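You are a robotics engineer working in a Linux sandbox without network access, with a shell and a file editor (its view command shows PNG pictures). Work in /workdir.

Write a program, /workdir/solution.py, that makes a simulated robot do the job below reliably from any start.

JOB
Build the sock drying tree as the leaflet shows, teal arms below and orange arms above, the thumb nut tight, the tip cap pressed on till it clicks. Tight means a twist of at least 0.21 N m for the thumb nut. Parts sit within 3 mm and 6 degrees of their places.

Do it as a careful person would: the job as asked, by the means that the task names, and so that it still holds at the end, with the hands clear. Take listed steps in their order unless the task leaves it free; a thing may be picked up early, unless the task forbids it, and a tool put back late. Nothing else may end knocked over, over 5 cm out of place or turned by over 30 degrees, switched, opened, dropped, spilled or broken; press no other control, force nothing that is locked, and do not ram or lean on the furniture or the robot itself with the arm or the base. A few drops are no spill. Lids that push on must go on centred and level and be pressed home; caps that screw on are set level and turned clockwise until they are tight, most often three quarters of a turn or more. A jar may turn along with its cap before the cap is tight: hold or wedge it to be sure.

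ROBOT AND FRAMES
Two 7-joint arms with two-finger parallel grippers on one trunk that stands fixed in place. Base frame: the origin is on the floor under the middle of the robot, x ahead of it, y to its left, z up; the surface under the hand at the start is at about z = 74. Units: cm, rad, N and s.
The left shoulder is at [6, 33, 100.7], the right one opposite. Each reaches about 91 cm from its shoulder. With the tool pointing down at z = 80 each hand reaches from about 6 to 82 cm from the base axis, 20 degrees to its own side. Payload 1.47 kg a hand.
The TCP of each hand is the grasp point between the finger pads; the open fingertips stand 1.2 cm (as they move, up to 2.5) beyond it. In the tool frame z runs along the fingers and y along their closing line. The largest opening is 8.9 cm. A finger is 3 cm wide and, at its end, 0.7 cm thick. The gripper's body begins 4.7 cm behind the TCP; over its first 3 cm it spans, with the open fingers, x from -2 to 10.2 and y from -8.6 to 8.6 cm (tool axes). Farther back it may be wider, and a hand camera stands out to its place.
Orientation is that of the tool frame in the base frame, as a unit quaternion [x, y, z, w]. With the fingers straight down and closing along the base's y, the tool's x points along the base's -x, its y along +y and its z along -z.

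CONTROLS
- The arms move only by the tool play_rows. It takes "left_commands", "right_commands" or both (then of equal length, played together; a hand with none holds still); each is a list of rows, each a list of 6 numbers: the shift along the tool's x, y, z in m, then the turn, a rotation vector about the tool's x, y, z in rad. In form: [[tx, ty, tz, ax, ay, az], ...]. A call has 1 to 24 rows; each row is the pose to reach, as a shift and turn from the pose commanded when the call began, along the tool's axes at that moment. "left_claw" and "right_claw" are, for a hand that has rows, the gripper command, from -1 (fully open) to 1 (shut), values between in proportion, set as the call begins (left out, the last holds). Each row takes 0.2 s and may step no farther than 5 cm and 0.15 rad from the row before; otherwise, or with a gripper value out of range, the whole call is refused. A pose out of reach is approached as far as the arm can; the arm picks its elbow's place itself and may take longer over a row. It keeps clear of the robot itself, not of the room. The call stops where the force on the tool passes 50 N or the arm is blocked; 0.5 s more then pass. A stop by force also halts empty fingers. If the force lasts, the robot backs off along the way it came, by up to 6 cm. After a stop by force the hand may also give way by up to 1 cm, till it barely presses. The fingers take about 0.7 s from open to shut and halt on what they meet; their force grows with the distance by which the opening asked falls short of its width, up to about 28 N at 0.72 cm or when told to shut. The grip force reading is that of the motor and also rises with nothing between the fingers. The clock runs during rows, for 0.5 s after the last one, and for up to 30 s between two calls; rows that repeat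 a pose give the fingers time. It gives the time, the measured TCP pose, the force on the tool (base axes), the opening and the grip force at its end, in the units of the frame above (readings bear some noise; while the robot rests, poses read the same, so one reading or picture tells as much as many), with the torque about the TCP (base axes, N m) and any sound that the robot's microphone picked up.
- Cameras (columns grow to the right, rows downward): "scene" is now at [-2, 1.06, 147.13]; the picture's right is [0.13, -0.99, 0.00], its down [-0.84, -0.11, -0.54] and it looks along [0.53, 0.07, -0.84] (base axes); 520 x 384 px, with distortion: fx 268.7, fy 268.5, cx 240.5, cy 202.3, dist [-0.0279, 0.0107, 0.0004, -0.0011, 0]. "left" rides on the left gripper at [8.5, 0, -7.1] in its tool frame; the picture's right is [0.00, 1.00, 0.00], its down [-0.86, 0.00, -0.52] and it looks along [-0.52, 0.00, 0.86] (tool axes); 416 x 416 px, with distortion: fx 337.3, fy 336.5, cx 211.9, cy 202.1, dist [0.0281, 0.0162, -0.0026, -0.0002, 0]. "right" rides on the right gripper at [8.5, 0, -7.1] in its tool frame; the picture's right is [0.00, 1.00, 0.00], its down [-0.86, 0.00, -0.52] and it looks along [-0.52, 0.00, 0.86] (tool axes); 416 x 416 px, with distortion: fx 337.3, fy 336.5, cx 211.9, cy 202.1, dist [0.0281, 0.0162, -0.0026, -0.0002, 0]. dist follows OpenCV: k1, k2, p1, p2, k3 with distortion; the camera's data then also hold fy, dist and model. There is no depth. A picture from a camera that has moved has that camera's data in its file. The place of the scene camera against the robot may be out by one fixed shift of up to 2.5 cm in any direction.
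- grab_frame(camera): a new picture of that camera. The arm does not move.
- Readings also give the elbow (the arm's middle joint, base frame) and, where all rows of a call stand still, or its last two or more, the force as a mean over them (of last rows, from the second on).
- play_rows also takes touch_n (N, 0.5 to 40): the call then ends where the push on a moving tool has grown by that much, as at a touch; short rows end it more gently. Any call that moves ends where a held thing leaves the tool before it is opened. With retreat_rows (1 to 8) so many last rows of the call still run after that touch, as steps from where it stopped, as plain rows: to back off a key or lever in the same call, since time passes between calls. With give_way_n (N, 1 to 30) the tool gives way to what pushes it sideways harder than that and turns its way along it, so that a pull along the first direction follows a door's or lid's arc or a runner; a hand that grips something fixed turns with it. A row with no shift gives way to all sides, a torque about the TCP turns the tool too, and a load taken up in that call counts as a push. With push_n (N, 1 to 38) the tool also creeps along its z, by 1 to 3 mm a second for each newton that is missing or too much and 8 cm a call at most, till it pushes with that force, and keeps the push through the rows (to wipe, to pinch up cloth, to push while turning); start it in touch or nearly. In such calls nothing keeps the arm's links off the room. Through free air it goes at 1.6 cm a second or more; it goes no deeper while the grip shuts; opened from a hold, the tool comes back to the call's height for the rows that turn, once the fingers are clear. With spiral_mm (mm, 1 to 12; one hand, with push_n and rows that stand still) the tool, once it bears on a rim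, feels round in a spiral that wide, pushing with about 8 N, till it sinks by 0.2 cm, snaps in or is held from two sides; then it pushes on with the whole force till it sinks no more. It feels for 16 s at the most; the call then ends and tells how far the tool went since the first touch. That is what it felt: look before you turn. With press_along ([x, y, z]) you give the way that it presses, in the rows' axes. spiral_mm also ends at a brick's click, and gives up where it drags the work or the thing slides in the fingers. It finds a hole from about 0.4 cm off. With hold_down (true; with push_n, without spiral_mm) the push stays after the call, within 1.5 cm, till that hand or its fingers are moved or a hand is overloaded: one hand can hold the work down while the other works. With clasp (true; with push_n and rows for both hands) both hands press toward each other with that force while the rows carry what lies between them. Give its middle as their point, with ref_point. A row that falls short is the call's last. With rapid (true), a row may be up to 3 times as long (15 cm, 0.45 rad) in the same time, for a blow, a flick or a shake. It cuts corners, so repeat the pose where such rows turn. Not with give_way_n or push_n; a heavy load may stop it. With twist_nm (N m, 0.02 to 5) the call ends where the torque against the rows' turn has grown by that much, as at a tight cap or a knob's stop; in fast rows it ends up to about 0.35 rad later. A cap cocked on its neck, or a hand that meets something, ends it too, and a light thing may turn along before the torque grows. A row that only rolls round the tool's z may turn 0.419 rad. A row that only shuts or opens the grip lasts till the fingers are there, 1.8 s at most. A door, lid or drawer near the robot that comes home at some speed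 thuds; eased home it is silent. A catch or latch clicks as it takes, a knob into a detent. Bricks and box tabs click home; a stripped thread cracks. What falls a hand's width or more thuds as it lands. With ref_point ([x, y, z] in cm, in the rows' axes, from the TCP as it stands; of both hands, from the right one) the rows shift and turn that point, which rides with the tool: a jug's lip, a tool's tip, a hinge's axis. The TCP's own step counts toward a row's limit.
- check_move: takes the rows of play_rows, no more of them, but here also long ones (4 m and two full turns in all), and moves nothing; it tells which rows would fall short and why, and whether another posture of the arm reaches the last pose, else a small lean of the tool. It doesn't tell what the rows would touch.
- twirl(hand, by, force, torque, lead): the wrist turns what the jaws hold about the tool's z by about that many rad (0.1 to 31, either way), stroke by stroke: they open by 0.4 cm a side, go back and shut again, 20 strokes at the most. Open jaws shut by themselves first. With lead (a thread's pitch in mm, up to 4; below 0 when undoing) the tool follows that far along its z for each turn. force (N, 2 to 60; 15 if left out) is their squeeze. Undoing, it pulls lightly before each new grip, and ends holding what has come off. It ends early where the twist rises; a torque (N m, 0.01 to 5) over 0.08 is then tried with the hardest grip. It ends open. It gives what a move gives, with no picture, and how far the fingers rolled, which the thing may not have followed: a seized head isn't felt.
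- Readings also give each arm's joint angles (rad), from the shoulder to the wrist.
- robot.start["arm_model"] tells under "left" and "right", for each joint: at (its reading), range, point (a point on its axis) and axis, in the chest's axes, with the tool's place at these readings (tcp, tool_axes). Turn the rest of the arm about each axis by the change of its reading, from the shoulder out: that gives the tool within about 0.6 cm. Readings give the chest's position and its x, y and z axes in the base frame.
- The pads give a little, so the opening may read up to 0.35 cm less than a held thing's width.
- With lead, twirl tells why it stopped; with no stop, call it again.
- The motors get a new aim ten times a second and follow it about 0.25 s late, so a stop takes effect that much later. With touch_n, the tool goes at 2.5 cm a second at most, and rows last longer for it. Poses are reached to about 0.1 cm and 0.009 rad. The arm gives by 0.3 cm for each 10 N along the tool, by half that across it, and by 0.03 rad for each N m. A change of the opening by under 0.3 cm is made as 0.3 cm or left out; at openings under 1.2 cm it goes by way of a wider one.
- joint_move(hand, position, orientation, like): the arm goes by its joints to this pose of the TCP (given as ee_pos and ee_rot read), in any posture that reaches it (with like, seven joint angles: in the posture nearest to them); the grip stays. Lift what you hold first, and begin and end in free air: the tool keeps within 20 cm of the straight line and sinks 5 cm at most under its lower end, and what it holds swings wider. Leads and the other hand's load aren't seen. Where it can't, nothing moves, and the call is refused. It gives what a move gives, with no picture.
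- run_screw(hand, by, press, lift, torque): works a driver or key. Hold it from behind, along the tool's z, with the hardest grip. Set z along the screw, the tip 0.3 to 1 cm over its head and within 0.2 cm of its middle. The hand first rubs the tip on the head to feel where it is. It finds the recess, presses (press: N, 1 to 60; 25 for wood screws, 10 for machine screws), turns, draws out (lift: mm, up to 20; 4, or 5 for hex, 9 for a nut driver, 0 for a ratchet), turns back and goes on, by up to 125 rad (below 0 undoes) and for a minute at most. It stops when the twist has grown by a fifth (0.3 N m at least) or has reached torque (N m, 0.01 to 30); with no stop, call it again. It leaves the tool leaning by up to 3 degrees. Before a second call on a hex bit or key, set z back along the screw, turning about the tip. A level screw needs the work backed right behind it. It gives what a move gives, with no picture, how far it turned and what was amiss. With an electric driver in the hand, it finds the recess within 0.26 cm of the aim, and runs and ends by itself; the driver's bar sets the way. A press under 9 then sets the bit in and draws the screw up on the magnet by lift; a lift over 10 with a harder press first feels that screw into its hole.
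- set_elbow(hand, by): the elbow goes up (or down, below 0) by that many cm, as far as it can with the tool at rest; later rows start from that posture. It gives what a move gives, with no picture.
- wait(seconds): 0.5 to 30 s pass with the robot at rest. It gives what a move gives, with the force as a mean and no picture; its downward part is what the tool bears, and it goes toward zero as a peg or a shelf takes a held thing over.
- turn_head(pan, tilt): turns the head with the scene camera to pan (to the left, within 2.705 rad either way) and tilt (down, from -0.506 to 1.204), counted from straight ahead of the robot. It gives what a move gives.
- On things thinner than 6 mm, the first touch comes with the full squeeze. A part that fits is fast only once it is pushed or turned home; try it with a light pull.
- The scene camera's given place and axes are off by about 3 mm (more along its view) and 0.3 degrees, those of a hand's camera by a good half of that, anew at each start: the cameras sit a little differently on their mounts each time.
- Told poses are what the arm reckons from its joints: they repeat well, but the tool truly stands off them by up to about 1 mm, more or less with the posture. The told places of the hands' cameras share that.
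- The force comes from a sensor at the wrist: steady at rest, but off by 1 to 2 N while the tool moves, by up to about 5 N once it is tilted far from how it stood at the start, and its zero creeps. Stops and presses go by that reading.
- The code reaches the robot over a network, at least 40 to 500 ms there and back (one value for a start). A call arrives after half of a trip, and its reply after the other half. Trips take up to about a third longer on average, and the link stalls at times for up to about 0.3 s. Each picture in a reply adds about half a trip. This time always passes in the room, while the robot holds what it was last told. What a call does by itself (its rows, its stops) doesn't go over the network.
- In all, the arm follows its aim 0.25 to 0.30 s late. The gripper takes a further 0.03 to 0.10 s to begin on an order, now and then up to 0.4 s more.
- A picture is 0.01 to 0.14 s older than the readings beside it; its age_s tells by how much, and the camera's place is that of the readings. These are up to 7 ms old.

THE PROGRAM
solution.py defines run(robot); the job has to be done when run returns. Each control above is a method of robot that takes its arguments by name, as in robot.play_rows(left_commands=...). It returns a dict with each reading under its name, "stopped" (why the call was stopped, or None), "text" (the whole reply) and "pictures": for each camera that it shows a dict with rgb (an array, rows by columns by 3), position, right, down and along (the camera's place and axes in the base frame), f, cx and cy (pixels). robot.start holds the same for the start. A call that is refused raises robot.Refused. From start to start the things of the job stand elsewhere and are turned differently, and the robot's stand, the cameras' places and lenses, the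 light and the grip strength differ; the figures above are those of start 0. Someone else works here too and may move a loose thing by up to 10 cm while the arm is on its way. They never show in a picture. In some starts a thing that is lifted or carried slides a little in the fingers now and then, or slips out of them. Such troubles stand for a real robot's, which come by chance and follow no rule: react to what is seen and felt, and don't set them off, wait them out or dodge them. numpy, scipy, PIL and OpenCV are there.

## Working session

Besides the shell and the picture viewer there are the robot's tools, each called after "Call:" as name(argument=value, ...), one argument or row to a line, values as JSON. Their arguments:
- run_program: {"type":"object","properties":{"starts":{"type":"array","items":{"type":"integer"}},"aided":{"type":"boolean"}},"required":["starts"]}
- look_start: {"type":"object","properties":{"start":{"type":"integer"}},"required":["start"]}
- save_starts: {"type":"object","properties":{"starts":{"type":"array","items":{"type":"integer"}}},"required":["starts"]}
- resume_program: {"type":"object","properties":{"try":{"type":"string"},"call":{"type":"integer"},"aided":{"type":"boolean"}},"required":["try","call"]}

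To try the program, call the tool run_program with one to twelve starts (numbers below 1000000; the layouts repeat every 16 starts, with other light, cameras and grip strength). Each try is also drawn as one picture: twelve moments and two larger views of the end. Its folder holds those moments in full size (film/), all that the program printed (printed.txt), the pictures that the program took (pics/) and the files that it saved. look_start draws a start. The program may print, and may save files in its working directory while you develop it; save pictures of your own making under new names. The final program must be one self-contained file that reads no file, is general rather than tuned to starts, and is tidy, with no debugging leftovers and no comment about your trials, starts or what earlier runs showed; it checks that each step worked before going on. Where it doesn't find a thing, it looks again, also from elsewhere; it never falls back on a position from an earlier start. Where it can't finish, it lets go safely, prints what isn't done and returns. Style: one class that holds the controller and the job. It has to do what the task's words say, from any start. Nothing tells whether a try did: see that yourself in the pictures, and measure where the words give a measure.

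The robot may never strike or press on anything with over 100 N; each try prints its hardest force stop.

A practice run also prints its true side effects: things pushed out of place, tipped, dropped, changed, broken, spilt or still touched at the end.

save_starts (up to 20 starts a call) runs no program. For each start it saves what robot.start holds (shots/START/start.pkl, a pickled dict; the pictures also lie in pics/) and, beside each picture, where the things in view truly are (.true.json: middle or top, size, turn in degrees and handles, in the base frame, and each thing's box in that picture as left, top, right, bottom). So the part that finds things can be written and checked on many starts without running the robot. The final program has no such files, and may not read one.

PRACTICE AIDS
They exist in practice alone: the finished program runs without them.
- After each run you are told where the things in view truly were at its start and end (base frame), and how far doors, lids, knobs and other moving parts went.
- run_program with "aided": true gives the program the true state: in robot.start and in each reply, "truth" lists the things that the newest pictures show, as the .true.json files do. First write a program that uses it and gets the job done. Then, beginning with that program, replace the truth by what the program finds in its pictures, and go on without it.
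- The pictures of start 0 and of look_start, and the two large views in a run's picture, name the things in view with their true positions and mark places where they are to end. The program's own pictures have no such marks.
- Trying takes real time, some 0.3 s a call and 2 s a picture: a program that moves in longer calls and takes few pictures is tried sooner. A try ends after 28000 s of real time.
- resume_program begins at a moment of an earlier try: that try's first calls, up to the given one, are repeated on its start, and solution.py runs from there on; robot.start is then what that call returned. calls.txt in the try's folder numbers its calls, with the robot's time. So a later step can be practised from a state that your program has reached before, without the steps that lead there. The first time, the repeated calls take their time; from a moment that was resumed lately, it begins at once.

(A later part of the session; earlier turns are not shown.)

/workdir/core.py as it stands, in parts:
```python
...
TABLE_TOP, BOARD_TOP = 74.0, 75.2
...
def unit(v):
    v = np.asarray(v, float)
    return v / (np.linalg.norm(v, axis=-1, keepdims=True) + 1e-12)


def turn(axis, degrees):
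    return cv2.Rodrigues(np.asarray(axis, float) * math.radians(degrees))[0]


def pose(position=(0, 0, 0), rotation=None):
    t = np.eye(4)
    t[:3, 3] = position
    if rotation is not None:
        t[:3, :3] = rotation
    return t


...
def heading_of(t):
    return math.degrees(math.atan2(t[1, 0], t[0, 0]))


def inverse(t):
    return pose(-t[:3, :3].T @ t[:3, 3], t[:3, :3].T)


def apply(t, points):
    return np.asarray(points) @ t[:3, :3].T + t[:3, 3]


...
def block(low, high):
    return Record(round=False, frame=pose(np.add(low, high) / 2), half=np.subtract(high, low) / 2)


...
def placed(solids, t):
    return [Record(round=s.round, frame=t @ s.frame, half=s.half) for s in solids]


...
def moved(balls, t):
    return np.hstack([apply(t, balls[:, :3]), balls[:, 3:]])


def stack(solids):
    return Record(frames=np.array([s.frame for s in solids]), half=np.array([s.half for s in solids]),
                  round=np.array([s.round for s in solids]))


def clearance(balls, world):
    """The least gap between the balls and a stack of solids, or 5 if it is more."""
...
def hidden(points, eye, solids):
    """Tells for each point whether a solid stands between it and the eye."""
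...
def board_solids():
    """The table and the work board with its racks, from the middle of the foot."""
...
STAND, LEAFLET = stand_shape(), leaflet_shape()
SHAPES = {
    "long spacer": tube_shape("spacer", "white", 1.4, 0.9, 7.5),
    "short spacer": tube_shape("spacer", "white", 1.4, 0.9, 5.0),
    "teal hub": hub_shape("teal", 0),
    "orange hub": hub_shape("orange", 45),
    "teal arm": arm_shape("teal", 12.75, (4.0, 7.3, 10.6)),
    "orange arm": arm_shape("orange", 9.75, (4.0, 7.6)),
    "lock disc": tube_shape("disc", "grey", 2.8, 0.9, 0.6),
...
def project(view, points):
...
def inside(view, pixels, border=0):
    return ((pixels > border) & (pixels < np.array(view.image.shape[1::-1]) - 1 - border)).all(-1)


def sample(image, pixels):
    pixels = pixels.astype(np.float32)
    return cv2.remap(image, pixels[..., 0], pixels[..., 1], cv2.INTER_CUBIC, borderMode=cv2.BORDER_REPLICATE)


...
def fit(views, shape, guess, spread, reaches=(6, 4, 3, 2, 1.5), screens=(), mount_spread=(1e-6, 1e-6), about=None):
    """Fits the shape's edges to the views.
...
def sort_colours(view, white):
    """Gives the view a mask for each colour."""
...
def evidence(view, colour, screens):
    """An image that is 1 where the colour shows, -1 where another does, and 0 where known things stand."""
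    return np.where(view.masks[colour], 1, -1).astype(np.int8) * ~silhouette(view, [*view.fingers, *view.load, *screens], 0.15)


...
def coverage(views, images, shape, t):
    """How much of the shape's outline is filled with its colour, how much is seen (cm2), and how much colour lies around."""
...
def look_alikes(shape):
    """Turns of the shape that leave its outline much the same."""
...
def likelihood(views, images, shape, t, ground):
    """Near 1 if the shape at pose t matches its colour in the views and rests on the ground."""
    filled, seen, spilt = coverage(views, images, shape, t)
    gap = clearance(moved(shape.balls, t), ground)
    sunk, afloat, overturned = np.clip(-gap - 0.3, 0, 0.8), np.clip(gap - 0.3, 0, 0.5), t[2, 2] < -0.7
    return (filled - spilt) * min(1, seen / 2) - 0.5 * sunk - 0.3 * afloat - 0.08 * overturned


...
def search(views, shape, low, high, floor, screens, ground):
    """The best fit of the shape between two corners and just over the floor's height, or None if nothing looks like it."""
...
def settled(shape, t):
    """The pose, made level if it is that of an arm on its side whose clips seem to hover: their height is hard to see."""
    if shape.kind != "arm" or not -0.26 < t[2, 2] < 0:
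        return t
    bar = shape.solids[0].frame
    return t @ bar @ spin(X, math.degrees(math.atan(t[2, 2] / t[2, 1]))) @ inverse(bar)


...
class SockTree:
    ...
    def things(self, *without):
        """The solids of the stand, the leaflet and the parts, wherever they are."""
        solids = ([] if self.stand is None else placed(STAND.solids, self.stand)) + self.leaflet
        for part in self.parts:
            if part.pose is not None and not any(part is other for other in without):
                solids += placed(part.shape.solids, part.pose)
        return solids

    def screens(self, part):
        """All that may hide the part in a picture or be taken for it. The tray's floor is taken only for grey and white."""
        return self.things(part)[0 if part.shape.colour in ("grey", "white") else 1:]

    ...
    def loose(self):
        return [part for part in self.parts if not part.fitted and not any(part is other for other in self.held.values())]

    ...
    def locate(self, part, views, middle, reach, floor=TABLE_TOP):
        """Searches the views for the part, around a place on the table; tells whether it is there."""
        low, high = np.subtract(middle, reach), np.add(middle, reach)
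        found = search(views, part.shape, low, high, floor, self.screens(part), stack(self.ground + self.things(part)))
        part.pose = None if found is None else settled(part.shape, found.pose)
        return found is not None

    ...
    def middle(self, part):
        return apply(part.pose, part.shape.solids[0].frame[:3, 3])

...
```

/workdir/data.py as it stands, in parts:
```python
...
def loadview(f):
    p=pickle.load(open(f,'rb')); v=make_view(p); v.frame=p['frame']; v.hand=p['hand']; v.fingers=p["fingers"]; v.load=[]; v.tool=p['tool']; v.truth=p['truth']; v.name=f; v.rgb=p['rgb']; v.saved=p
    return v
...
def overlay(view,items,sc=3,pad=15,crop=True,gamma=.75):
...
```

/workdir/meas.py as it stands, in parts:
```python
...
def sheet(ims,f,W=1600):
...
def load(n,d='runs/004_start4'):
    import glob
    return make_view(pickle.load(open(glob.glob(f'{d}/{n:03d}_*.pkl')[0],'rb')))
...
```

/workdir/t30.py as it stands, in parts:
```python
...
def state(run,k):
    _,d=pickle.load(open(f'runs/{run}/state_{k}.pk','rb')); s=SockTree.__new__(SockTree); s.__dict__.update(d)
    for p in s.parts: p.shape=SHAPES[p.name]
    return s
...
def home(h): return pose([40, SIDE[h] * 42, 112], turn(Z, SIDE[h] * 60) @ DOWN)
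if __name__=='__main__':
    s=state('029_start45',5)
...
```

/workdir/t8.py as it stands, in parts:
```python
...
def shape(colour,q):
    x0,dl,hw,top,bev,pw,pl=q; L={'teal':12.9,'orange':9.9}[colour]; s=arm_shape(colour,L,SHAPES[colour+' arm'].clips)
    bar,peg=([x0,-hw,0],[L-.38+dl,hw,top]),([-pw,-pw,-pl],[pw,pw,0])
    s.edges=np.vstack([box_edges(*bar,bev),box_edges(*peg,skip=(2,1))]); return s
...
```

View /workdir/v/a.png

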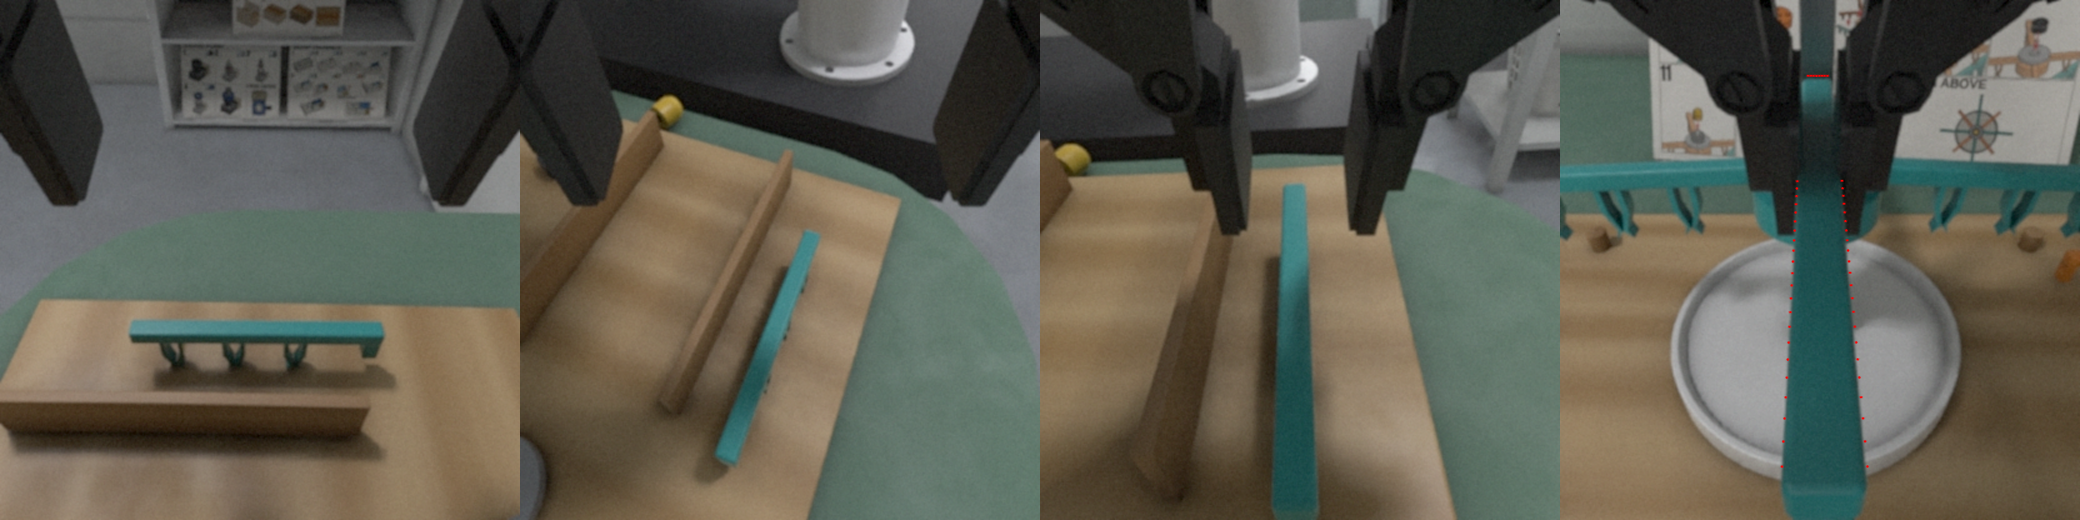

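```bash
cd /workdir && cat > t32.py <<'EOF'
from t30 import *
import core
s=state('031_start38',5)
vs=[loadview(glob.glob(f'runs/031_start38/{k:03d}_*.pkl')[0]) for k in (55,56)]
for v in vs: sort_colours(v,v.saved['white'])
part=[p for p in s.loose() if p.name=='teal arm'][0]; sh=part.shape
print('survey',s.middle(part),heading_of(part.pose))
print([ (t['centre'],t['yaw'],t['tilt']) for t in vs[0].truth if 'teal clip' in t['name']])
m=s.middle(part)
scr=s.screens(part); ground=stack(s.ground+s.things(part))
print(s.locate(part,vs,m[:2],12,max(TABLE_TOP,m[2]-5.5)),s.middle(part),heading_of(part.pose))
images=[evidence(v,sh.colour,scr) for v in vs]
ims=[]
for ch in look_alikes(sh):
    r=fit(vs,sh,part.pose@ch,[0.3,0.3,0.3,6,6,10],(4,3,2,1.5),scr)
    print(round(heading_of(r.pose)),r.pose[:3,2],'match %.3f'%r.match,r.count,'cov',np.array(coverage(vs,images,sh,r.pose)),'gap %.2f'%clearance(moved(sh.balls,r.pose),ground),'lik %.3f'%likelihood(vs,images,sh,r.pose,ground))
    if r.pose[2,2]>.9: ims+= [overlay(vs[0],[(sh,r.pose)],sc=3)]
ims.append(cv2.cvtColor(((images[0]+1)*127).astype(np.uint8)[::-1,::-1],cv2.COLOR_GRAY2BGR))
sheet(ims,W=2100)
EOF
python3 t32.py
```

```text
survey [37.6  37.88 78.11] -178.8674844118608
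[([39.8, -4.8, 86.3], -90.0, 3), ([37.6, 37.8, 76.9], -179.0, 0), ([39.8, 11.2, 86.2], 90.0, 4), ([47.8, 3.2, 85.9], 0.0, 6)]
True [37.58 37.88 78.2 ] 0.7905837222369625
1 [0.   0.06 1.  ] match 0.863 249 cov [ 0.83 34.12  0.  ] gap -0.26 lik 0.829
1 [ 0.01 -1.   -0.07] match 0.734 252 cov [ 0.76 35.4   0.  ] gap 2.41 lik 0.607
1 [-0.  -0.1 -1. ] match 0.766 239 cov [ 0.8  33.64  0.  ] gap 2.41 lik 0.562
1 [-0.01  0.99  0.11] match 0.743 257 cov [ 0.76 35.87  0.  ] gap 0.29 lik 0.757
-179 [0.   0.03 1.  ] match 0.840 250 cov [ 0.81 29.83  0.  ] gap -0.24 lik 0.812
-179 [-0.01  0.99  0.11] match 0.746 248 cov [ 0.74 30.86  0.  ] gap 0.24 lik 0.745
-179 [-0.01 -0.08 -1.  ] match 0.791 234 cov [ 0.79 28.71  0.01] gap 2.41 lik 0.555
-179 [ 0.01 -1.   -0.09] match 0.748 246 cov [ 0.75 30.42  0.  ] gap 2.41 lik 0.597
```

View /workdir/v/a.png

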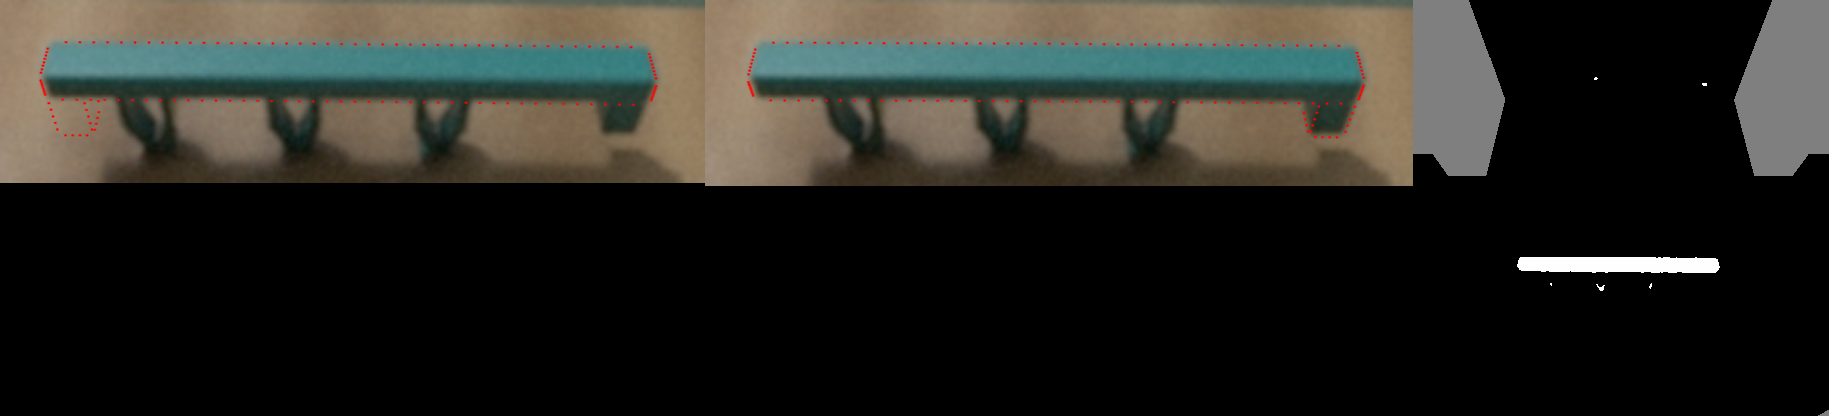

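```bash
cd /workdir && ls runs | tr '\n' ' '; du -sh runs; for d in runs/*; do n=$(ls $d/*.pkl 2>/dev/null | wc -l); [ $n -gt 40 ] && echo -n "$d:$n "; done; df -h . | tail -1; cat t17.py
```

```text
003_start4 004_start4 005_start4 006_start4 007_start4 008_start0 009_start16 009_start17 009_start18 009_start19 009_start20 009_start21 009_start22 009_start23 010_start24 010_start25 010_start26 010_start27 010_start28 010_start29 010_start30 010_start31 011_start20 012_start20 013_start20 014_start20 015_start20 016_start20 017_start20 018_start20 019_start20 020_start20 021_start20 022_start20 023_start20 024_start20 025_start20 026_start16 026_start17 026_start19 026_start23 027_start22 027_start23 027_start24 027_start28 028_start20 029_start34 029_start36 029_start37 029_start38 029_start40 029_start41 029_start42 029_start43 029_start44 029_start45 029_start46 029_start47 030_start34 030_start37 030_start38 031_start38 031_start41 031_start45 031_start47 2.6G	runs
runs/019_start20:83 runs/026_start16:129 runs/026_start17:121 runs/026_start19:163 runs/026_start23:129 runs/027_start22:163 runs/027_start23:154 runs/027_start24:156 runs/027_start28:293 runs/029_start34:142 runs/029_start36:126 runs/029_start37:152 runs/029_start40:126 runs/029_start41:135 runs/029_start42:221 runs/029_start43:156 runs/029_start44:182 runs/029_start45:121 runs/029_start46:131 runs/029_start47:138 runs/031_start38:282 runs/031_start41:156 runs/031_start45:176 runs/031_start47:158 /dev/vda        252G  4.0G   78G   5% /
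from data import *
import sys
fs=sorted(glob.glob(f'runs/{sys.argv[1]}/*.pkl'))
for f in fs:
    p=pickle.load(open(f,'rb'))
    if p['held'] and p['fitted'] in eval(sys.argv[2]):
        name,grip=p['held']; sh=SHAPES[name]; t=p['tool']@grip
        c=apply(t,[sh.length/2-.31,0,-.94]) if sh.kind=='arm' else t[:3,3]
        T=[x for x in p['truth'] if all(w in x['name'] for w in name.split())]
        x=min(T,key=lambda x:np.linalg.norm(c-x['centre'])) if T else None
        print(f[-13:],p['t'],name,c,'yaw %.1f tilt %.1f'%(math.degrees(math.atan2(t[1,0],t[0,0])),math.degrees(math.acos(t[2,2]))),x and (x['centre'],x['yaw'],x['tilt']),'stand',p['stand'][:2,3],[(y['centre'],y['yaw'],y['tilt']) for y in p['truth'] if y['name']=='teal hub'])
```

```bash
cd /workdir && cat > t33.py <<'EOF'
# collect close-up pairs of loose arms, run search, store
from data import *
import sys,os
out=[]
for d in sorted(glob.glob('runs/02[679]_*')+glob.glob('runs/031_*')):
    fs=sorted(glob.glob(d+'/*.pkl'))
    prev=None; board=None
    for f in fs:
        p=pickle.load(open(f,'rb'))
        if p['hand'] is None or p.get('held') or p.get('white') is None or p.get('stand') is None: prev=None; continue
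        if board is None: board=p['stand']
        eye=p['frame'][:3,3]; aim=p['frame'][:3,:3]@turn(X,-8)@Z; aim2=p['frame'][:3,:3]@turn(X,8)@Z; hit=None
        for t in p['truth']:
            if 'clip arm' in t['name'] or 'clip' in t['name']:
                c=np.array(t['centre'])+Z*.9*(t['tilt']<45); r=np.linalg.norm(c-eye)
                if c[2]<82 and 17<r<29 and min(np.linalg.norm(np.cross(c-eye,a)) for a in (aim,aim2))<1.6: hit=t
        if hit and prev and np.linalg.norm(np.subtract(hit['centre'],prev[1]['centre']))<.3:
            out.append((prev[0],f,hit,board)); prev=None
        else: prev=hit and (f,hit)
print(len(out)); res=[]
for a,b,t,board in out:
    vs=[loadview(a),loadview(b)]
    for v in vs: sort_colours(v,v.saved['white'])
    sh=SHAPES['teal arm' if 'teal' in t['name'] else 'orange arm']
    scr=placed(STAND.solids,vs[0].saved['stand'])[1:]
    for o in vs[0].truth:
        if 'clip' in o['name'] and np.linalg.norm(np.subtract(o['centre'],t['centre']))>.5:
            so=SHAPES['teal arm' if 'teal' in o['name'] else 'orange arm']
            scr+=placed(so.solids if o['tilt']<45 else [block([-.4,-1.9,-1.5],[so.length-.3,1.9,-.4])],pose(o['centre'],turn(Z,o['yaw']))@pose([-(so.length/2-.31),0,.94]))
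    c=np.array(t['centre']); g=placed(board_solids(),board)
    r=search(vs,sh,c[:2]-9,c[:2]+9,TABLE_TOP,scr,stack(g))
    if r is None: print('none',a,t['centre']); continue
    P=settled(sh,r.pose); e=(heading_of(P)-t['yaw']+180)%360-180
    if abs(e)>5: print(a,t['name'],t['centre'],t['yaw'],t['tilt'],round(e))
    res.append((a,b,t,P,e,scr,g))
pickle.dump(res,open('pairs.pk','wb'))
EOF
time python3 t33.py
```

```text
254
runs/027_start28/191_right.pkl orange clip arm [36.6, -28.4, 76.9] 107.0 0 179
runs/027_start28/219_right.pkl orange clip arm [36.6, -28.4, 76.9] 107.0 0 179
runs/029_start45/058_left.pkl teal clip arm [38.0, 27.9, 77.3] 89.0 4 -180
runs/031_start38/050_left.pkl teal clip arm [26.7, 33.9, 77.5] -80.0 0 180
runs/031_start38/055_left.pkl teal clip arm [37.6, 37.8, 76.9] -179.0 0 180
runs/031_start38/122_left.pkl teal clip arm [33.6, 3.2, 79.4] 0.0 36 15
none runs/031_start38/125_left.pkl [33.6, 3.2, 79.4]
real	3m3.461s
user	2m52.535s
sys	0m4.115s
```

```bash
cd /workdir && cat > t34.py <<'EOF'
from data import *
res=pickle.load(open('pairs.pk','rb'))
def peg_side(view, shape, t, screens, sc=0.2, sl=0.6):
    eye=view.frame[:3,3]; side=np.sign(apply(inverse(t),eye)[1])
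    xs=np.linspace(-0.3,shape.length-0.46,80)
    expected=(np.abs(xs)<0.33)+sum(0.5*(np.abs(xs-x)<0.45) for x in shape.clips)
    weight=np.repeat((expected-expected[::-1])[:,None],4,1)
    points=apply(t,[[[x,side*0.3,z] for z in (-0.35,-0.6,-0.85,-1.1)] for x in xs])
    pixels=project(view,points)
    blockers=[*view.fingers,*view.load,*screens,*placed(shape.solids[:1],t)]
    ok=inside(view,pixels,2)&~hidden(points.reshape(-1,3),eye,blockers).reshape(80,4)
    colour=np.log(sample(view.image,pixels).clip(0)+4)
    flank=apply(t,[[[x,side*0.5,0.35] for x in xs]])
    okf=inside(view,project(view,flank[0]),2)&~hidden(flank[0],eye,blockers[:-1])
    if okf.sum()<10: return 0,0
    ref=np.median(np.log(sample(view.image,project(view,flank)).clip(0)+4)[0][okf],0)
    d=colour-ref; l=d.mean(-1); c=d-l[...,None]
    alike=np.exp(-(c**2).sum(-1)/sc**2-(l/sl)**2)
    ok&=ok[::-1]
    facing=abs(unit(apply(inverse(t),eye)-[shape.length/2,0,0])[1])
    return (alike*weight*ok).sum()/weight.clip(0).sum(),facing
if __name__=='__main__':
  rows=[]
  for a,b,t,P,e,scr,g in res:
    sh=SHAPES['teal arm' if 'teal' in t['name'] else 'orange arm']
    if abs(e)>90: P=P@look_alikes(sh)[4]
    r=[peg_side(loadview(f),sh,P,scr+g[2:]) for f in (a,b)]
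    rows.append((a,t,r))
  for col in ('teal','orange'):
    R=[r for r in rows if col in r[1]['name']]; R.sort(key=lambda r:r[2][0][0]+r[2][1][0])
    print(col,len(R),np.percentile([r[2][0][0]+r[2][1][0] for r in R],[0,2,5,10,25,50,90]))
    for a,t,r in R[:14]: print(a,t['centre'],t['yaw'],t['tilt'],np.array(r).ravel())
EOF
time python3 t34.py
```

```text
teal 138 [0.   0.   0.   0.03 0.06 0.18 0.4 ]
runs/027_start22/054_left.pkl [36.3, 28.3, 77.5] 90.0 0 [0.   0.01 0.   0.14]
runs/027_start23/070_left.pkl [36.8, 33.3, 77.5] 90.0 0 [0.   0.   0.   0.13]
runs/027_start28/044_left.pkl [36.8, 33.3, 77.5] 90.0 0 [0.   0.01 0.   0.13]
runs/029_start34/054_left.pkl [37.3, 33.3, 77.5] 90.0 0 [0.   0.03 0.   0.09]
runs/029_start42/044_left.pkl [31.8, 28.2, 77.5] 90.0 0 [0.   0.06 0.   0.05]
runs/029_start43/045_left.pkl [37.3, 33.3, 77.5] 90.0 0 [0.   0.02 0.   0.14]
runs/029_start44/044_left.pkl [36.8, 33.3, 77.5] 90.0 0 [0.   0.   0.   0.13]
runs/029_start45/053_left.pkl [27.3, 18.3, 77.5] 90.0 0 [0.   0.   0.   0.13]
runs/029_start45/058_left.pkl [38.0, 27.9, 77.3] 89.0 4 [0.   0.02 0.   0.11]
runs/029_start46/039_left.pkl [36.8, 33.3, 77.5] 90.0 0 [0.   0.   0.   0.12]
runs/029_start36/057_left.pkl [37.3, 23.3, 77.5] 90.0 0 [0.01 0.35 0.   0.12]
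runs/031_start47/058_left.pkl [36.3, 23.2, 77.5] 90.0 0 [0.02 0.58 0.   0.13]
runs/029_start36/039_left.pkl [50.8, 23.3, 77.5] 90.0 0 [0.03 0.55 0.   0.13]
runs/029_start47/047_left.pkl [36.3, 23.2, 77.5] 90.0 0 [0.03 0.35 0.   0.14]
orange 115 [-0.01  0.    0.    0.    0.07  0.33  0.58]
runs/029_start41/101_right.pkl [37.3, -20.3, 77.5] -90.0 0 [-0.01  0.34  0.    0.15]
runs/029_start40/080_right.pkl [31.8, -20.4, 77.5] -90.0 0 [ 0.    0.01 -0.    0.33]
runs/027_start22/097_right.pkl [27.3, -20.3, 77.5] -90.0 0 [0.   0.02 0.   0.1 ]
runs/027_start28/082_right.pkl [31.7, -22.7, 77.3] -90.0 6 [0.   0.01 0.   0.11]
runs/027_start28/103_right.pkl [36.6, -28.4, 76.9] 107.0 0 [0.   0.01 0.   0.14]
runs/027_start28/135_right.pkl [36.6, -28.4, 76.9] 107.0 0 [0.   0.02 0.   0.15]
runs/027_start28/149_right.pkl [36.6, -28.4, 76.9] 107.0 0 [0.   0.02 0.   0.15]
runs/027_start28/163_right.pkl [36.6, -28.4, 76.9] 107.0 0 [0.   0.02 0.   0.14]
runs/027_start28/177_right.pkl [36.6, -28.4, 76.9] 107.0 0 [0.   0.02 0.   0.14]
runs/027_start28/191_right.pkl [36.6, -28.4, 76.9] 107.0 0 [0.   0.02 0.   0.13]
runs/027_start28/205_right.pkl [36.6, -28.4, 76.9] 107.0 0 [0.   0.02 0.   0.14]
runs/027_start28/219_right.pkl [36.6, -28.4, 76.9] 107.0 0 [0.   0.01 0.   0.1 ]
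runs/027_start28/233_right.pkl [36.6, -28.4, 76.9] 107.0 0 [0.   0.02 0.   0.14]
runs/027_start28/247_right.pkl [36.6, -28.4, 76.9] 107.0 0 [0.   0.02 0.   0.14]
real	0m7.238s
user	0m6.060s
sys	0m0.967s
```

```bash
cd /workdir && cat > t35.py <<'EOF'
from t34 import *
rows=[]
for a,b,t,P,e,scr,g in res:
    sh=SHAPES['teal arm' if 'teal' in t['name'] else 'orange arm']
    if abs(e)>90: P=P@look_alikes(sh)[4]
    v=loadview(a); r=peg_side(v,sh,P,scr+g[2:])
    if r[1]>.25: rows.append((r,a,t,v,sh,P,[peg_side(v,sh,P,scr+g[2:],sc,sl)[0] for sc,sl in ((.3,.8),(.4,1),(.3,2))]))
ims=[]
for col in ('teal','orange'):
    R=[r for r in rows if col in r[2]['name']]; R.sort(key=lambda r:r[0][0])
    print(col,len(R),np.percentile([r[0][0] for r in R],[0,2,5,10,25,50,90]),np.percentile([r[6] for r in R],[0,5,50],axis=0))
    for r,a,t,v,sh,P,x in R[:9]: print(a,t['centre'],t['yaw'],t['tilt'],np.array(r),np.array(x)); ims.append(overlay(v,[(sh,P)],sc=2.2,pad=25))
sheet(ims,W=2000)
EOF
time python3 t35.py
```

```text
teal 127 [0.01 0.03 0.04 0.05 0.08 0.19 0.35] [[0.01 0.01 0.06]
 [0.05 0.05 0.1 ]
 [0.29 0.35 0.34]]
runs/029_start36/057_left.pkl [37.3, 23.3, 77.5] 90.0 0 [0.01 0.35] [0.01 0.01 0.06]
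runs/031_start47/058_left.pkl [36.3, 23.2, 77.5] 90.0 0 [0.02 0.58] [0.05 0.09 0.06]
runs/029_start36/039_left.pkl [50.8, 23.3, 77.5] 90.0 0 [0.03 0.55] [0.07 0.11 0.11]
runs/029_start47/047_left.pkl [36.3, 23.2, 77.5] 90.0 0 [0.03 0.35] [0.03 0.02 0.06]
runs/027_start22/037_left.pkl [40.8, 28.3, 77.5] 90.0 0 [0.03 0.35] [0.04 0.04 0.08]
runs/026_start17/050_left.pkl [27.3, 33.3, 77.5] 90.0 0 [0.03 0.35] [0.05 0.05 0.1 ]
runs/029_start42/039_left.pkl [40.8, 28.2, 77.5] 90.0 0 [0.03 0.35] [0.05 0.06 0.11]
runs/026_start19/050_left.pkl [32.3, 33.3, 77.5] 90.0 0 [0.04 0.56] [0.08 0.1  0.11]
runs/029_start37/050_left.pkl [37.3, 23.3, 77.5] 90.0 0 [0.04 0.36] [0.04 0.03 0.1 ]
orange 95 [-0.01  0.01  0.06  0.08  0.14  0.31  0.49] [[-0.04 -0.07 -0.07]
 [ 0.06  0.04  0.08]
 [ 0.43  0.41  0.48]]
runs/029_start41/101_right.pkl [37.3, -20.3, 77.5] -90.0 0 [-0.01  0.34] [-0.04 -0.07 -0.07]
runs/029_start36/100_right.pkl [37.3, -25.3, 77.5] -90.0 0 [0.   0.34] [-0.03 -0.06 -0.05]
runs/029_start47/094_right.pkl [40.8, -25.4, 77.5] -90.0 0 [0.01 0.35] [0.01 0.   0.04]
runs/031_start41/084_right.pkl [37.3, -20.3, 77.5] -90.0 0 [0.04 0.5 ] [0.04 0.02 0.05]
runs/031_start47/109_right.pkl [40.8, -25.4, 77.5] -90.0 0 [0.06 0.5 ] [0.06 0.05 0.12]
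runs/029_start36/089_right.pkl [46.3, -25.3, 77.5] -90.0 0 [0.06 0.55] [0.1  0.13 0.21]
runs/029_start46/089_right.pkl [36.8, -15.3, 77.5] -90.0 0 [0.06 0.5 ] [0.06 0.06 0.11]
runs/029_start43/121_left.pkl [46.0, 32.7, 75.7] -52.0 88 [0.07 0.88] [0.08 0.07 0.11]
runs/029_start40/086_right.pkl [35.2, -21.8, 77.5] 77.0 0 [0.07 0.35] [0.05 0.03 0.05]
real	0m9.543s
user	0m9.011s
sys	0m0.628s
```

View /workdir/v/a.png

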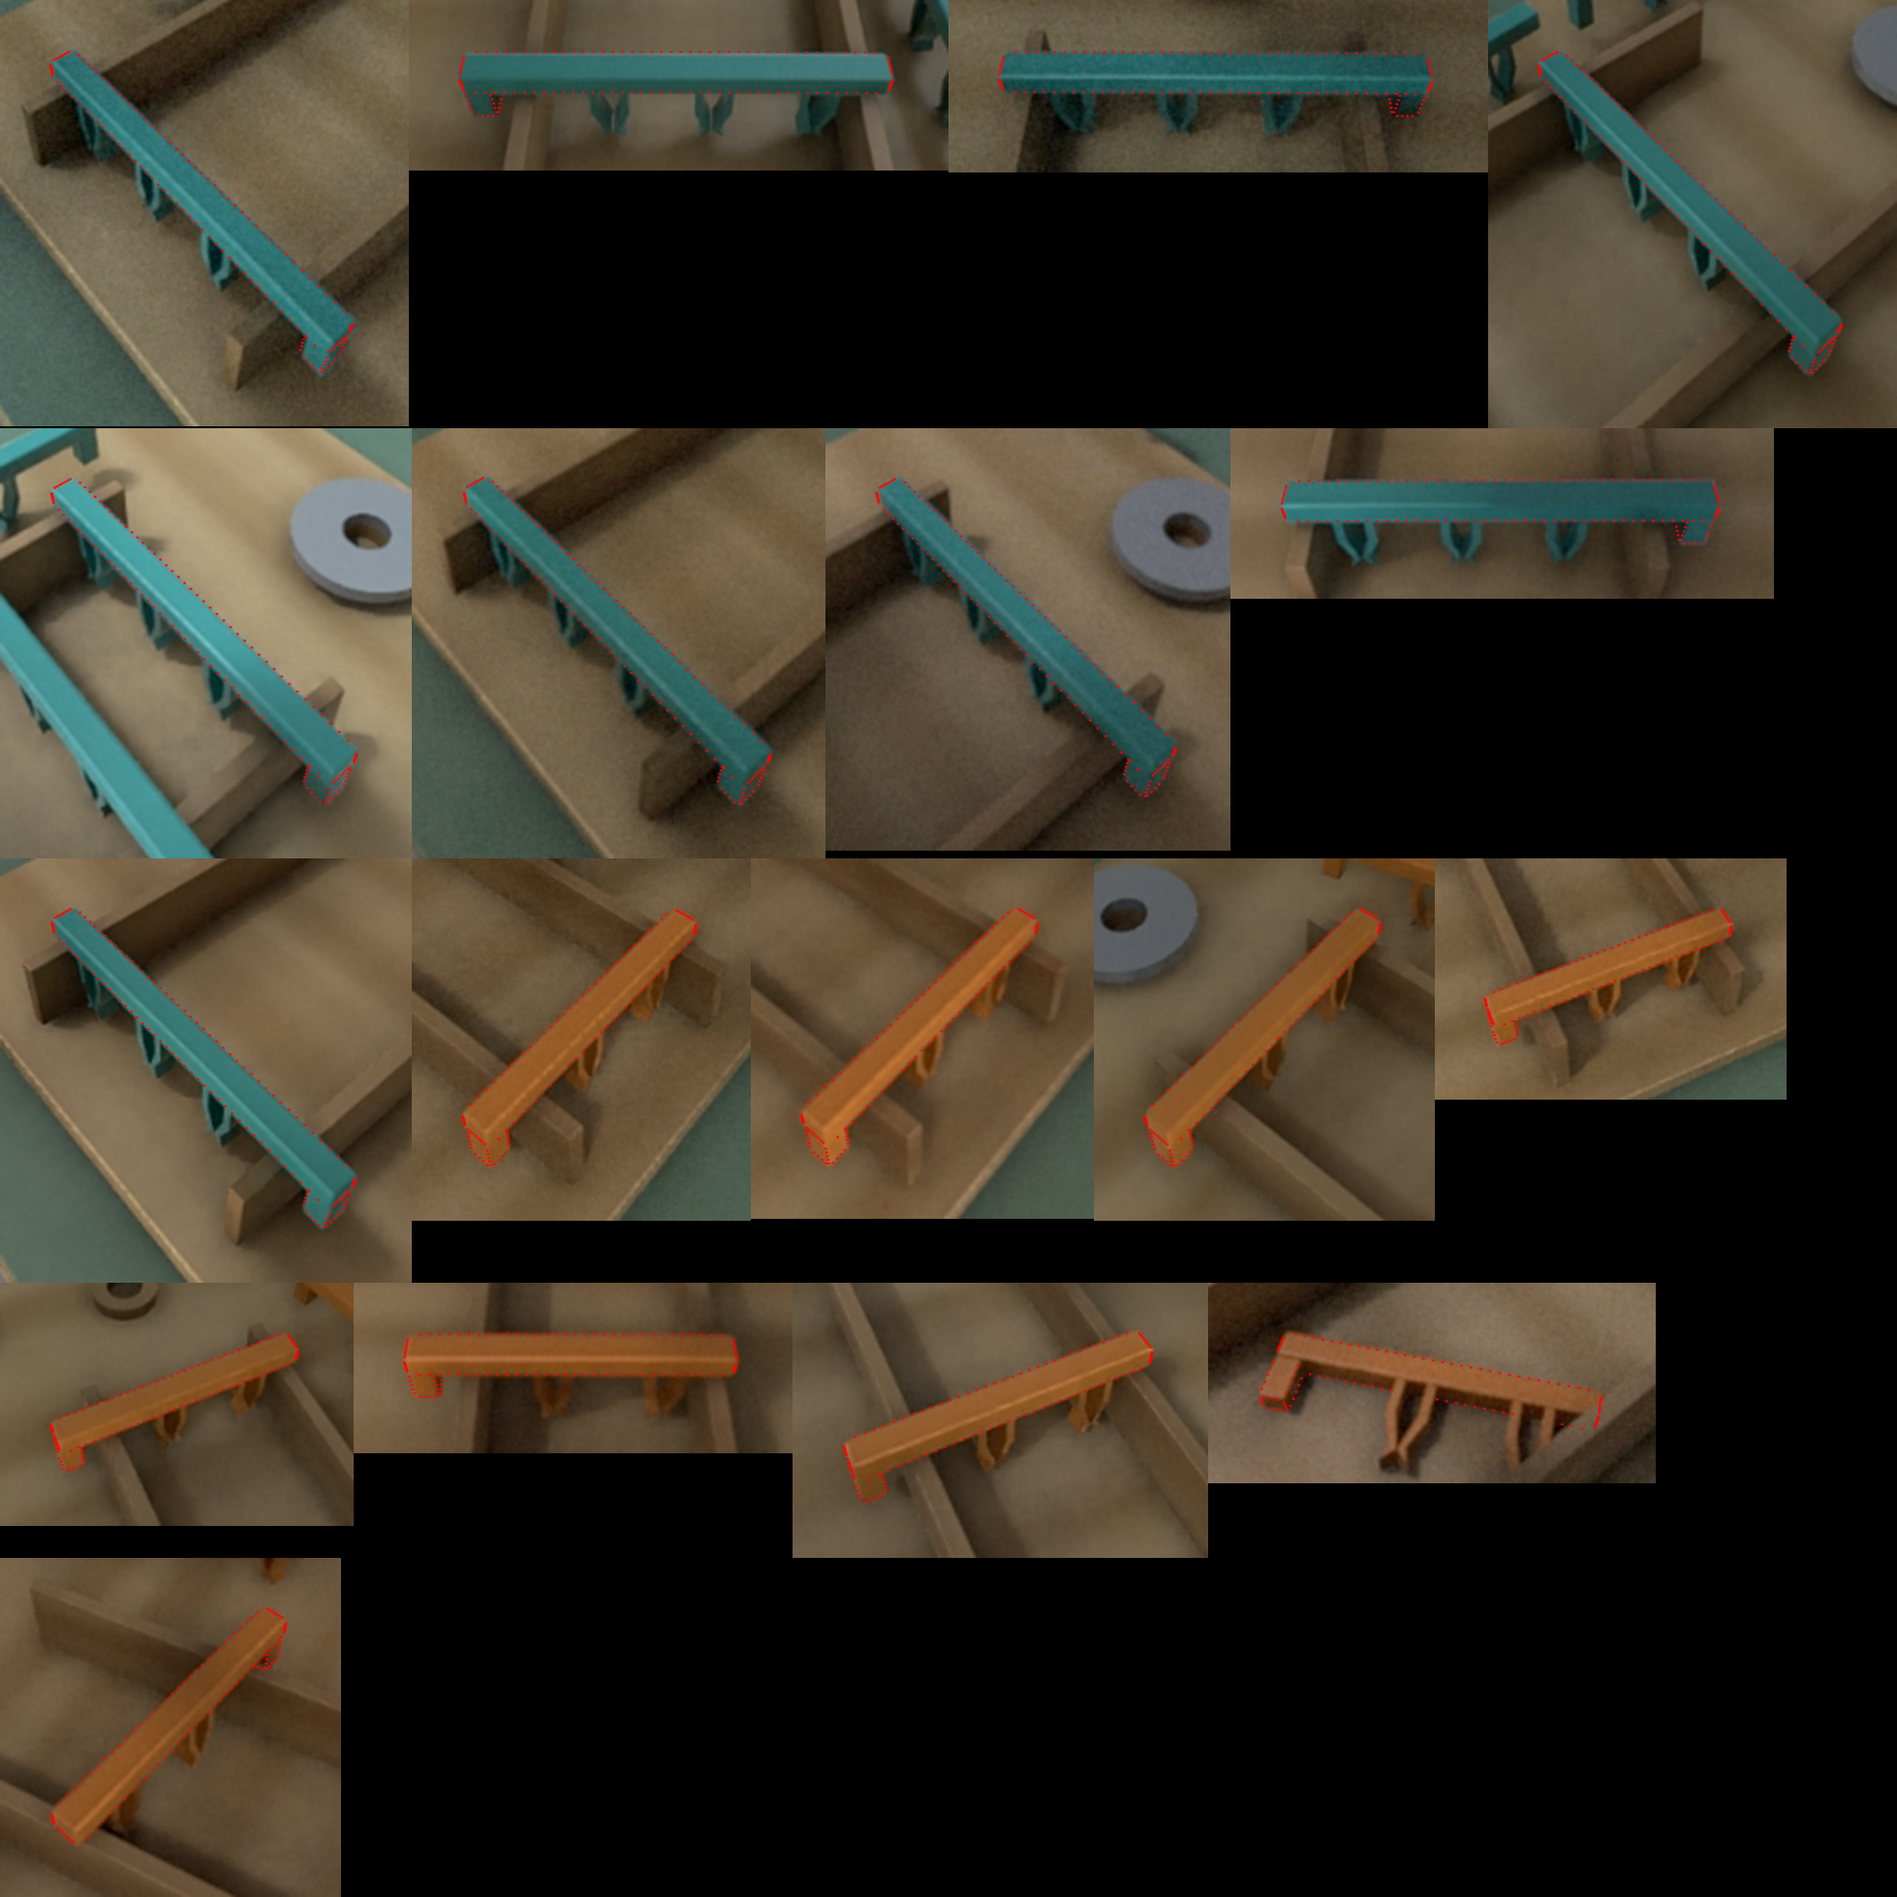

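```bash
cd /workdir && cat > t35.py <<'EOF'
from t34 import *
def peg_shows(view, shape, t, screens, sc=0.25, sl=1.2):
    eye=view.frame[:3,3]; side=np.sign(apply(inverse(t),eye)[1])
    blockers=[*view.fingers,*view.load,*screens,*placed(shape.solids[:1],t)]
    def colours(points):
        points=apply(t,points); pixels=project(view,points)
        return np.log(sample(view.image,pixels[None])[0].clip(0)+4)[inside(view,pixels,2)&~hidden(points,eye,blockers)]
    flank=colours([[x,side*0.5,0.3] for x in np.linspace(0,shape.length-0.8,40)])
    peg=colours([[x,side*0.2,z] for x in (-0.2,0,0.2) for z in np.linspace(-0.3,-1.2,7)])
    if len(flank)<10: return 0
    d=peg-np.median(flank,0); l=d.mean(-1); c=d-l[...,None]
    alike=np.exp(-(c**2).sum(-1)/sc**2-(l/sl)**2)
    return (alike-0.5).sum()/(len(peg)+3)
rows=[]
for a,b,t,P,e,scr,g in res:
    sh=SHAPES['teal arm' if 'teal' in t['name'] else 'orange arm']
    if abs(e)>90: P=P@look_alikes(sh)[4]
    v=loadview(a); r=peg_side(v,sh,P,scr+g[2:]); Q=P@look_alikes(sh)[4]
    f=lambda *k,S=scr+g[2:]:peg_shows(v,sh,P,S,*k)-peg_shows(v,sh,Q,S,*k)
    if r[1]>.25: rows.append(((f(),r[1]),a,t,v,sh,P,[f(.15,1),f(.35,1.2),f(.25,.6),f(S=scr),f(S=[])]))
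ims=[]
for col in ('teal','orange'):
    R=[r for r in rows if col in r[2]['name']]; R.sort(key=lambda r:r[0][0])
    print(col,len(R),np.percentile([r[0][0] for r in R],[0,2,5,10,25,50,90]),np.percentile([r[6] for r in R],[0,5,50],axis=0))
    for r,a,t,v,sh,P,x in R[:6]: print(a,t['centre'],t['yaw'],t['tilt'],np.array(r),np.array(x)); ims.append(overlay(v,[(sh,P)],sc=2.2,pad=25))
sheet(ims,W=2000)
EOF
time python3 t35.py
```

```text
teal 127 [-0.13 -0.06  0.01  0.07  0.25  0.47  0.79] [[-0.32 -0.05 -0.26  0.02  0.02]
 [-0.25  0.15 -0.09  0.26  0.26]
 [ 0.27  0.51  0.38  0.61  0.61]]
runs/029_start36/039_left.pkl [50.8, 23.3, 77.5] 90.0 0 [-0.13  0.55] [-0.24 -0.05 -0.26  0.3   0.3 ]
runs/029_start36/044_left.pkl [46.3, 23.3, 77.5] 90.0 0 [-0.1   0.55] [-0.25 -0.   -0.23  0.33  0.33]
runs/026_start23/058_left.pkl [41.3, 33.2, 77.5] 90.0 0 [-0.07  0.56] [-0.32  0.1  -0.12  0.36  0.36]
runs/026_start17/045_left.pkl [31.8, 33.3, 77.5] 90.0 0 [-0.04  0.55] [-0.2   0.1  -0.09  0.26  0.26]
runs/026_start17/050_left.pkl [27.3, 33.3, 77.5] 90.0 0 [-0.01  0.35] [-0.28  0.14 -0.03  0.15  0.15]
runs/026_start23/044_left.pkl [45.8, 33.3, 77.5] 90.0 0 [0.01 0.57] [-0.28  0.17 -0.03  0.44  0.44]
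orange 95 [-0.01  0.03  0.15  0.23  0.37  0.62  0.81] [[-0.1   0.   -0.07  0.   -0.01]
 [-0.01  0.22  0.1   0.22  0.22]
 [ 0.47  0.64  0.55  0.69  0.69]]
runs/029_start40/086_right.pkl [35.2, -21.8, 77.5] 77.0 0 [-0.01  0.35] [-0.1   0.05 -0.07  0.28  0.28]
runs/031_start38/207_left.pkl [47.9, 15.9, 75.7] 170.0 88 [0.   0.62] [ 0.    0.    0.    0.   -0.01]
runs/029_start36/094_right.pkl [41.8, -25.3, 77.5] -90.0 0 [0.04 0.46] [-0.03  0.06  0.05  0.11  0.11]
runs/029_start40/090_right.pkl [27.1, -21.5, 77.5] 89.0 0 [0.12 0.35] [0.1  0.07 0.06 0.06 0.06]
runs/031_start38/168_right.pkl [27.3, -20.3, 77.5] -90.0 0 [0.12 0.47] [-0.07  0.23  0.12  0.49  0.49]
runs/029_start41/101_right.pkl [37.3, -20.3, 77.5] -90.0 0 [0.17 0.34] [-0.08  0.27  0.16  0.22  0.22]
real	0m14.679s
user	0m14.085s
sys	0m0.548s
```

```bash
cd /workdir && cat > t35.py <<'EOF'
from t34 import *
def peg_shows(view, shape, t, screens, mode=0, soft=0.05):
    eye=view.frame[:3,3]; side=np.sign(apply(inverse(t),eye)[1])
    blockers=[*view.fingers,*view.load,*screens,*placed(shape.solids[:1],t)]
    def tints(points,more=()):
        points=apply(t,points); pixels=project(view,points)
        return unit(sample(view.image,pixels[None])[0]+3)[inside(view,pixels,2)&~hidden(points,eye,[*blockers,*more])]
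    flank=tints([[x,side*0.5,0.3] for x in np.linspace(0,shape.length-0.8,40)])
    peg=tints([[x,side*0.2,z] for x in (-0.2,0,0.2) for z in np.linspace(-0.3,-1.2,7)])
    around=tints([[x,side*0.2,z] for x in np.linspace(-1.1,.8,9) for z in np.linspace(-0.3,-2.3,9)],placed([block([-.55,-.55,-1.6],[.55,.55,0])],t))
    if min(len(flank),len(around))<6 or len(peg)<2: return 0
    way=np.median(flank,0)-np.median(around,0)
    if mode==0: alike=((peg-np.median(around,0))@way/(way@way)).clip(0,1)
    else: 
        a,b=(np.linalg.norm(peg-np.median(k,0),axis=1) for k in (flank,around)); alike=b/(a+b)
    return (alike-0.4).sum()/(len(peg)+3)*(way@way)/(way@way+soft**2)
rows=[]
for a,b,t,P,e,scr,g in res:
    sh=SHAPES['teal arm' if 'teal' in t['name'] else 'orange arm']
    if abs(e)>90: P=P@look_alikes(sh)[4]
    v=loadview(a); w=loadview(b); r=peg_side(v,sh,P,scr+g[2:]); Q=P@look_alikes(sh)[4]
    f=lambda *k,S=scr,v=v:peg_shows(v,sh,P,S,*k)-peg_shows(v,sh,Q,S,*k)
    rows.append(((f(),r[1]),a,t,v,sh,P,[f(1),f(S=scr+g[2:]),f(v=w),f()+f(v=w)]))
ims=[]
for col in ('teal','orange'):
    R=[r for r in rows if col in r[2]['name'] and r[0][1]>.25]; R.sort(key=lambda r:r[6][3])
    print(col,len(R),np.percentile([r[0][0] for r in R],[0,2,5,10,25,50,90]),np.percentile([r[6] for r in R],[0,5,50],axis=0))
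    for r,a,t,v,sh,P,x in R[:6]: print(a,t['centre'],t['yaw'],t['tilt'],np.array(r),np.array(x)); ims.append(overlay(v,[(sh,P)],sc=2.2,pad=25))
print('end-on',np.sort([r[6][3] for r in rows if r[0][1]<=.25]))
print([r[6] for r in rows if '031_start38/05' in r[1]])
sheet(ims,W=2000)
EOF
time python3 t35.py
```

```text
teal 127 [0.33 0.45 0.49 0.52 0.62 0.7  0.8 ] [[ 0.31  0.33 -0.26  0.25]
 [ 0.4   0.4   0.    0.47]
 [ 0.63  0.61  0.    0.73]]
runs/031_start38/122_left.pkl [33.6, 3.2, 79.4] 0.0 36 [0.52 0.6 ] [ 0.43  0.52 -0.26  0.25]
runs/026_start17/050_left.pkl [27.3, 33.3, 77.5] 90.0 0 [0.33 0.35] [0.31 0.47 0.   0.33]
runs/027_start23/065_left.pkl [41.3, 33.3, 77.5] 90.0 0 [0.4  0.36] [0.41 0.47 0.   0.4 ]
runs/027_start24/042_left.pkl [55.8, 30.2, 75.7] -102.0 0 [0.45 0.74] [0.41 0.45 0.   0.45]
runs/029_start44/039_left.pkl [41.3, 33.3, 77.5] 90.0 0 [0.45 0.36] [0.4  0.44 0.   0.45]
runs/027_start24/073_left.pkl [32.0, 28.1, 76.9] 0.0 0 [0.46 0.53] [0.43 0.46 0.   0.46]
orange 95 [0.   0.27 0.33 0.41 0.55 0.7  0.79] [[ 0.   -0.13 -0.35 -0.06]
 [ 0.22  0.22 -0.22  0.32]
 [ 0.63  0.69  0.19  0.8 ]]
runs/029_start42/128_right.pkl [27.3, -21.2, 77.5] 93.0 0 [0.29 0.39] [ 0.21  0.   -0.35 -0.06]
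runs/031_start45/106_right.pkl [27.0, -30.3, 77.5] -67.0 0 [0.44 0.54] [ 0.41  0.37 -0.27  0.17]
runs/029_start47/099_right.pkl [27.3, -25.4, 77.5] -90.0 0 [0.49 0.4 ] [ 0.45  0.48 -0.25  0.24]
runs/027_start23/117_right.pkl [36.7, -17.3, 77.5] 70.0 0 [0.48 0.51] [ 0.42  0.5  -0.22  0.26]
runs/029_start40/090_right.pkl [27.1, -21.5, 77.5] 89.0 0 [0.29 0.35] [ 0.12 -0.06  0.    0.29]
runs/031_start47/114_right.pkl [27.3, -25.4, 77.5] -90.0 0 [0.59 0.58] [ 0.58  0.48 -0.25  0.34]
end-on [-0.38 -0.34  0.05  0.11  0.13  0.13  0.13  0.19  0.2   0.25  0.26  0.28  0.31  0.35  0.36  0.37  0.37  0.37  0.38  0.38  0.4   0.42  0.44  0.46  0.68  0.76  0.78  0.82  0.85  0.91  1.08]
[[np.float64(0.6249311208330806), np.float64(0.7540373438918428), 0, np.float64(0.7540373438918428)], [np.float64(0.6028620937984872), np.float64(0.7789496064904502), 0, np.float64(0.7789496064904502)]]
real	0m24.833s
user	0m24.205s
sys	0m0.529s
```

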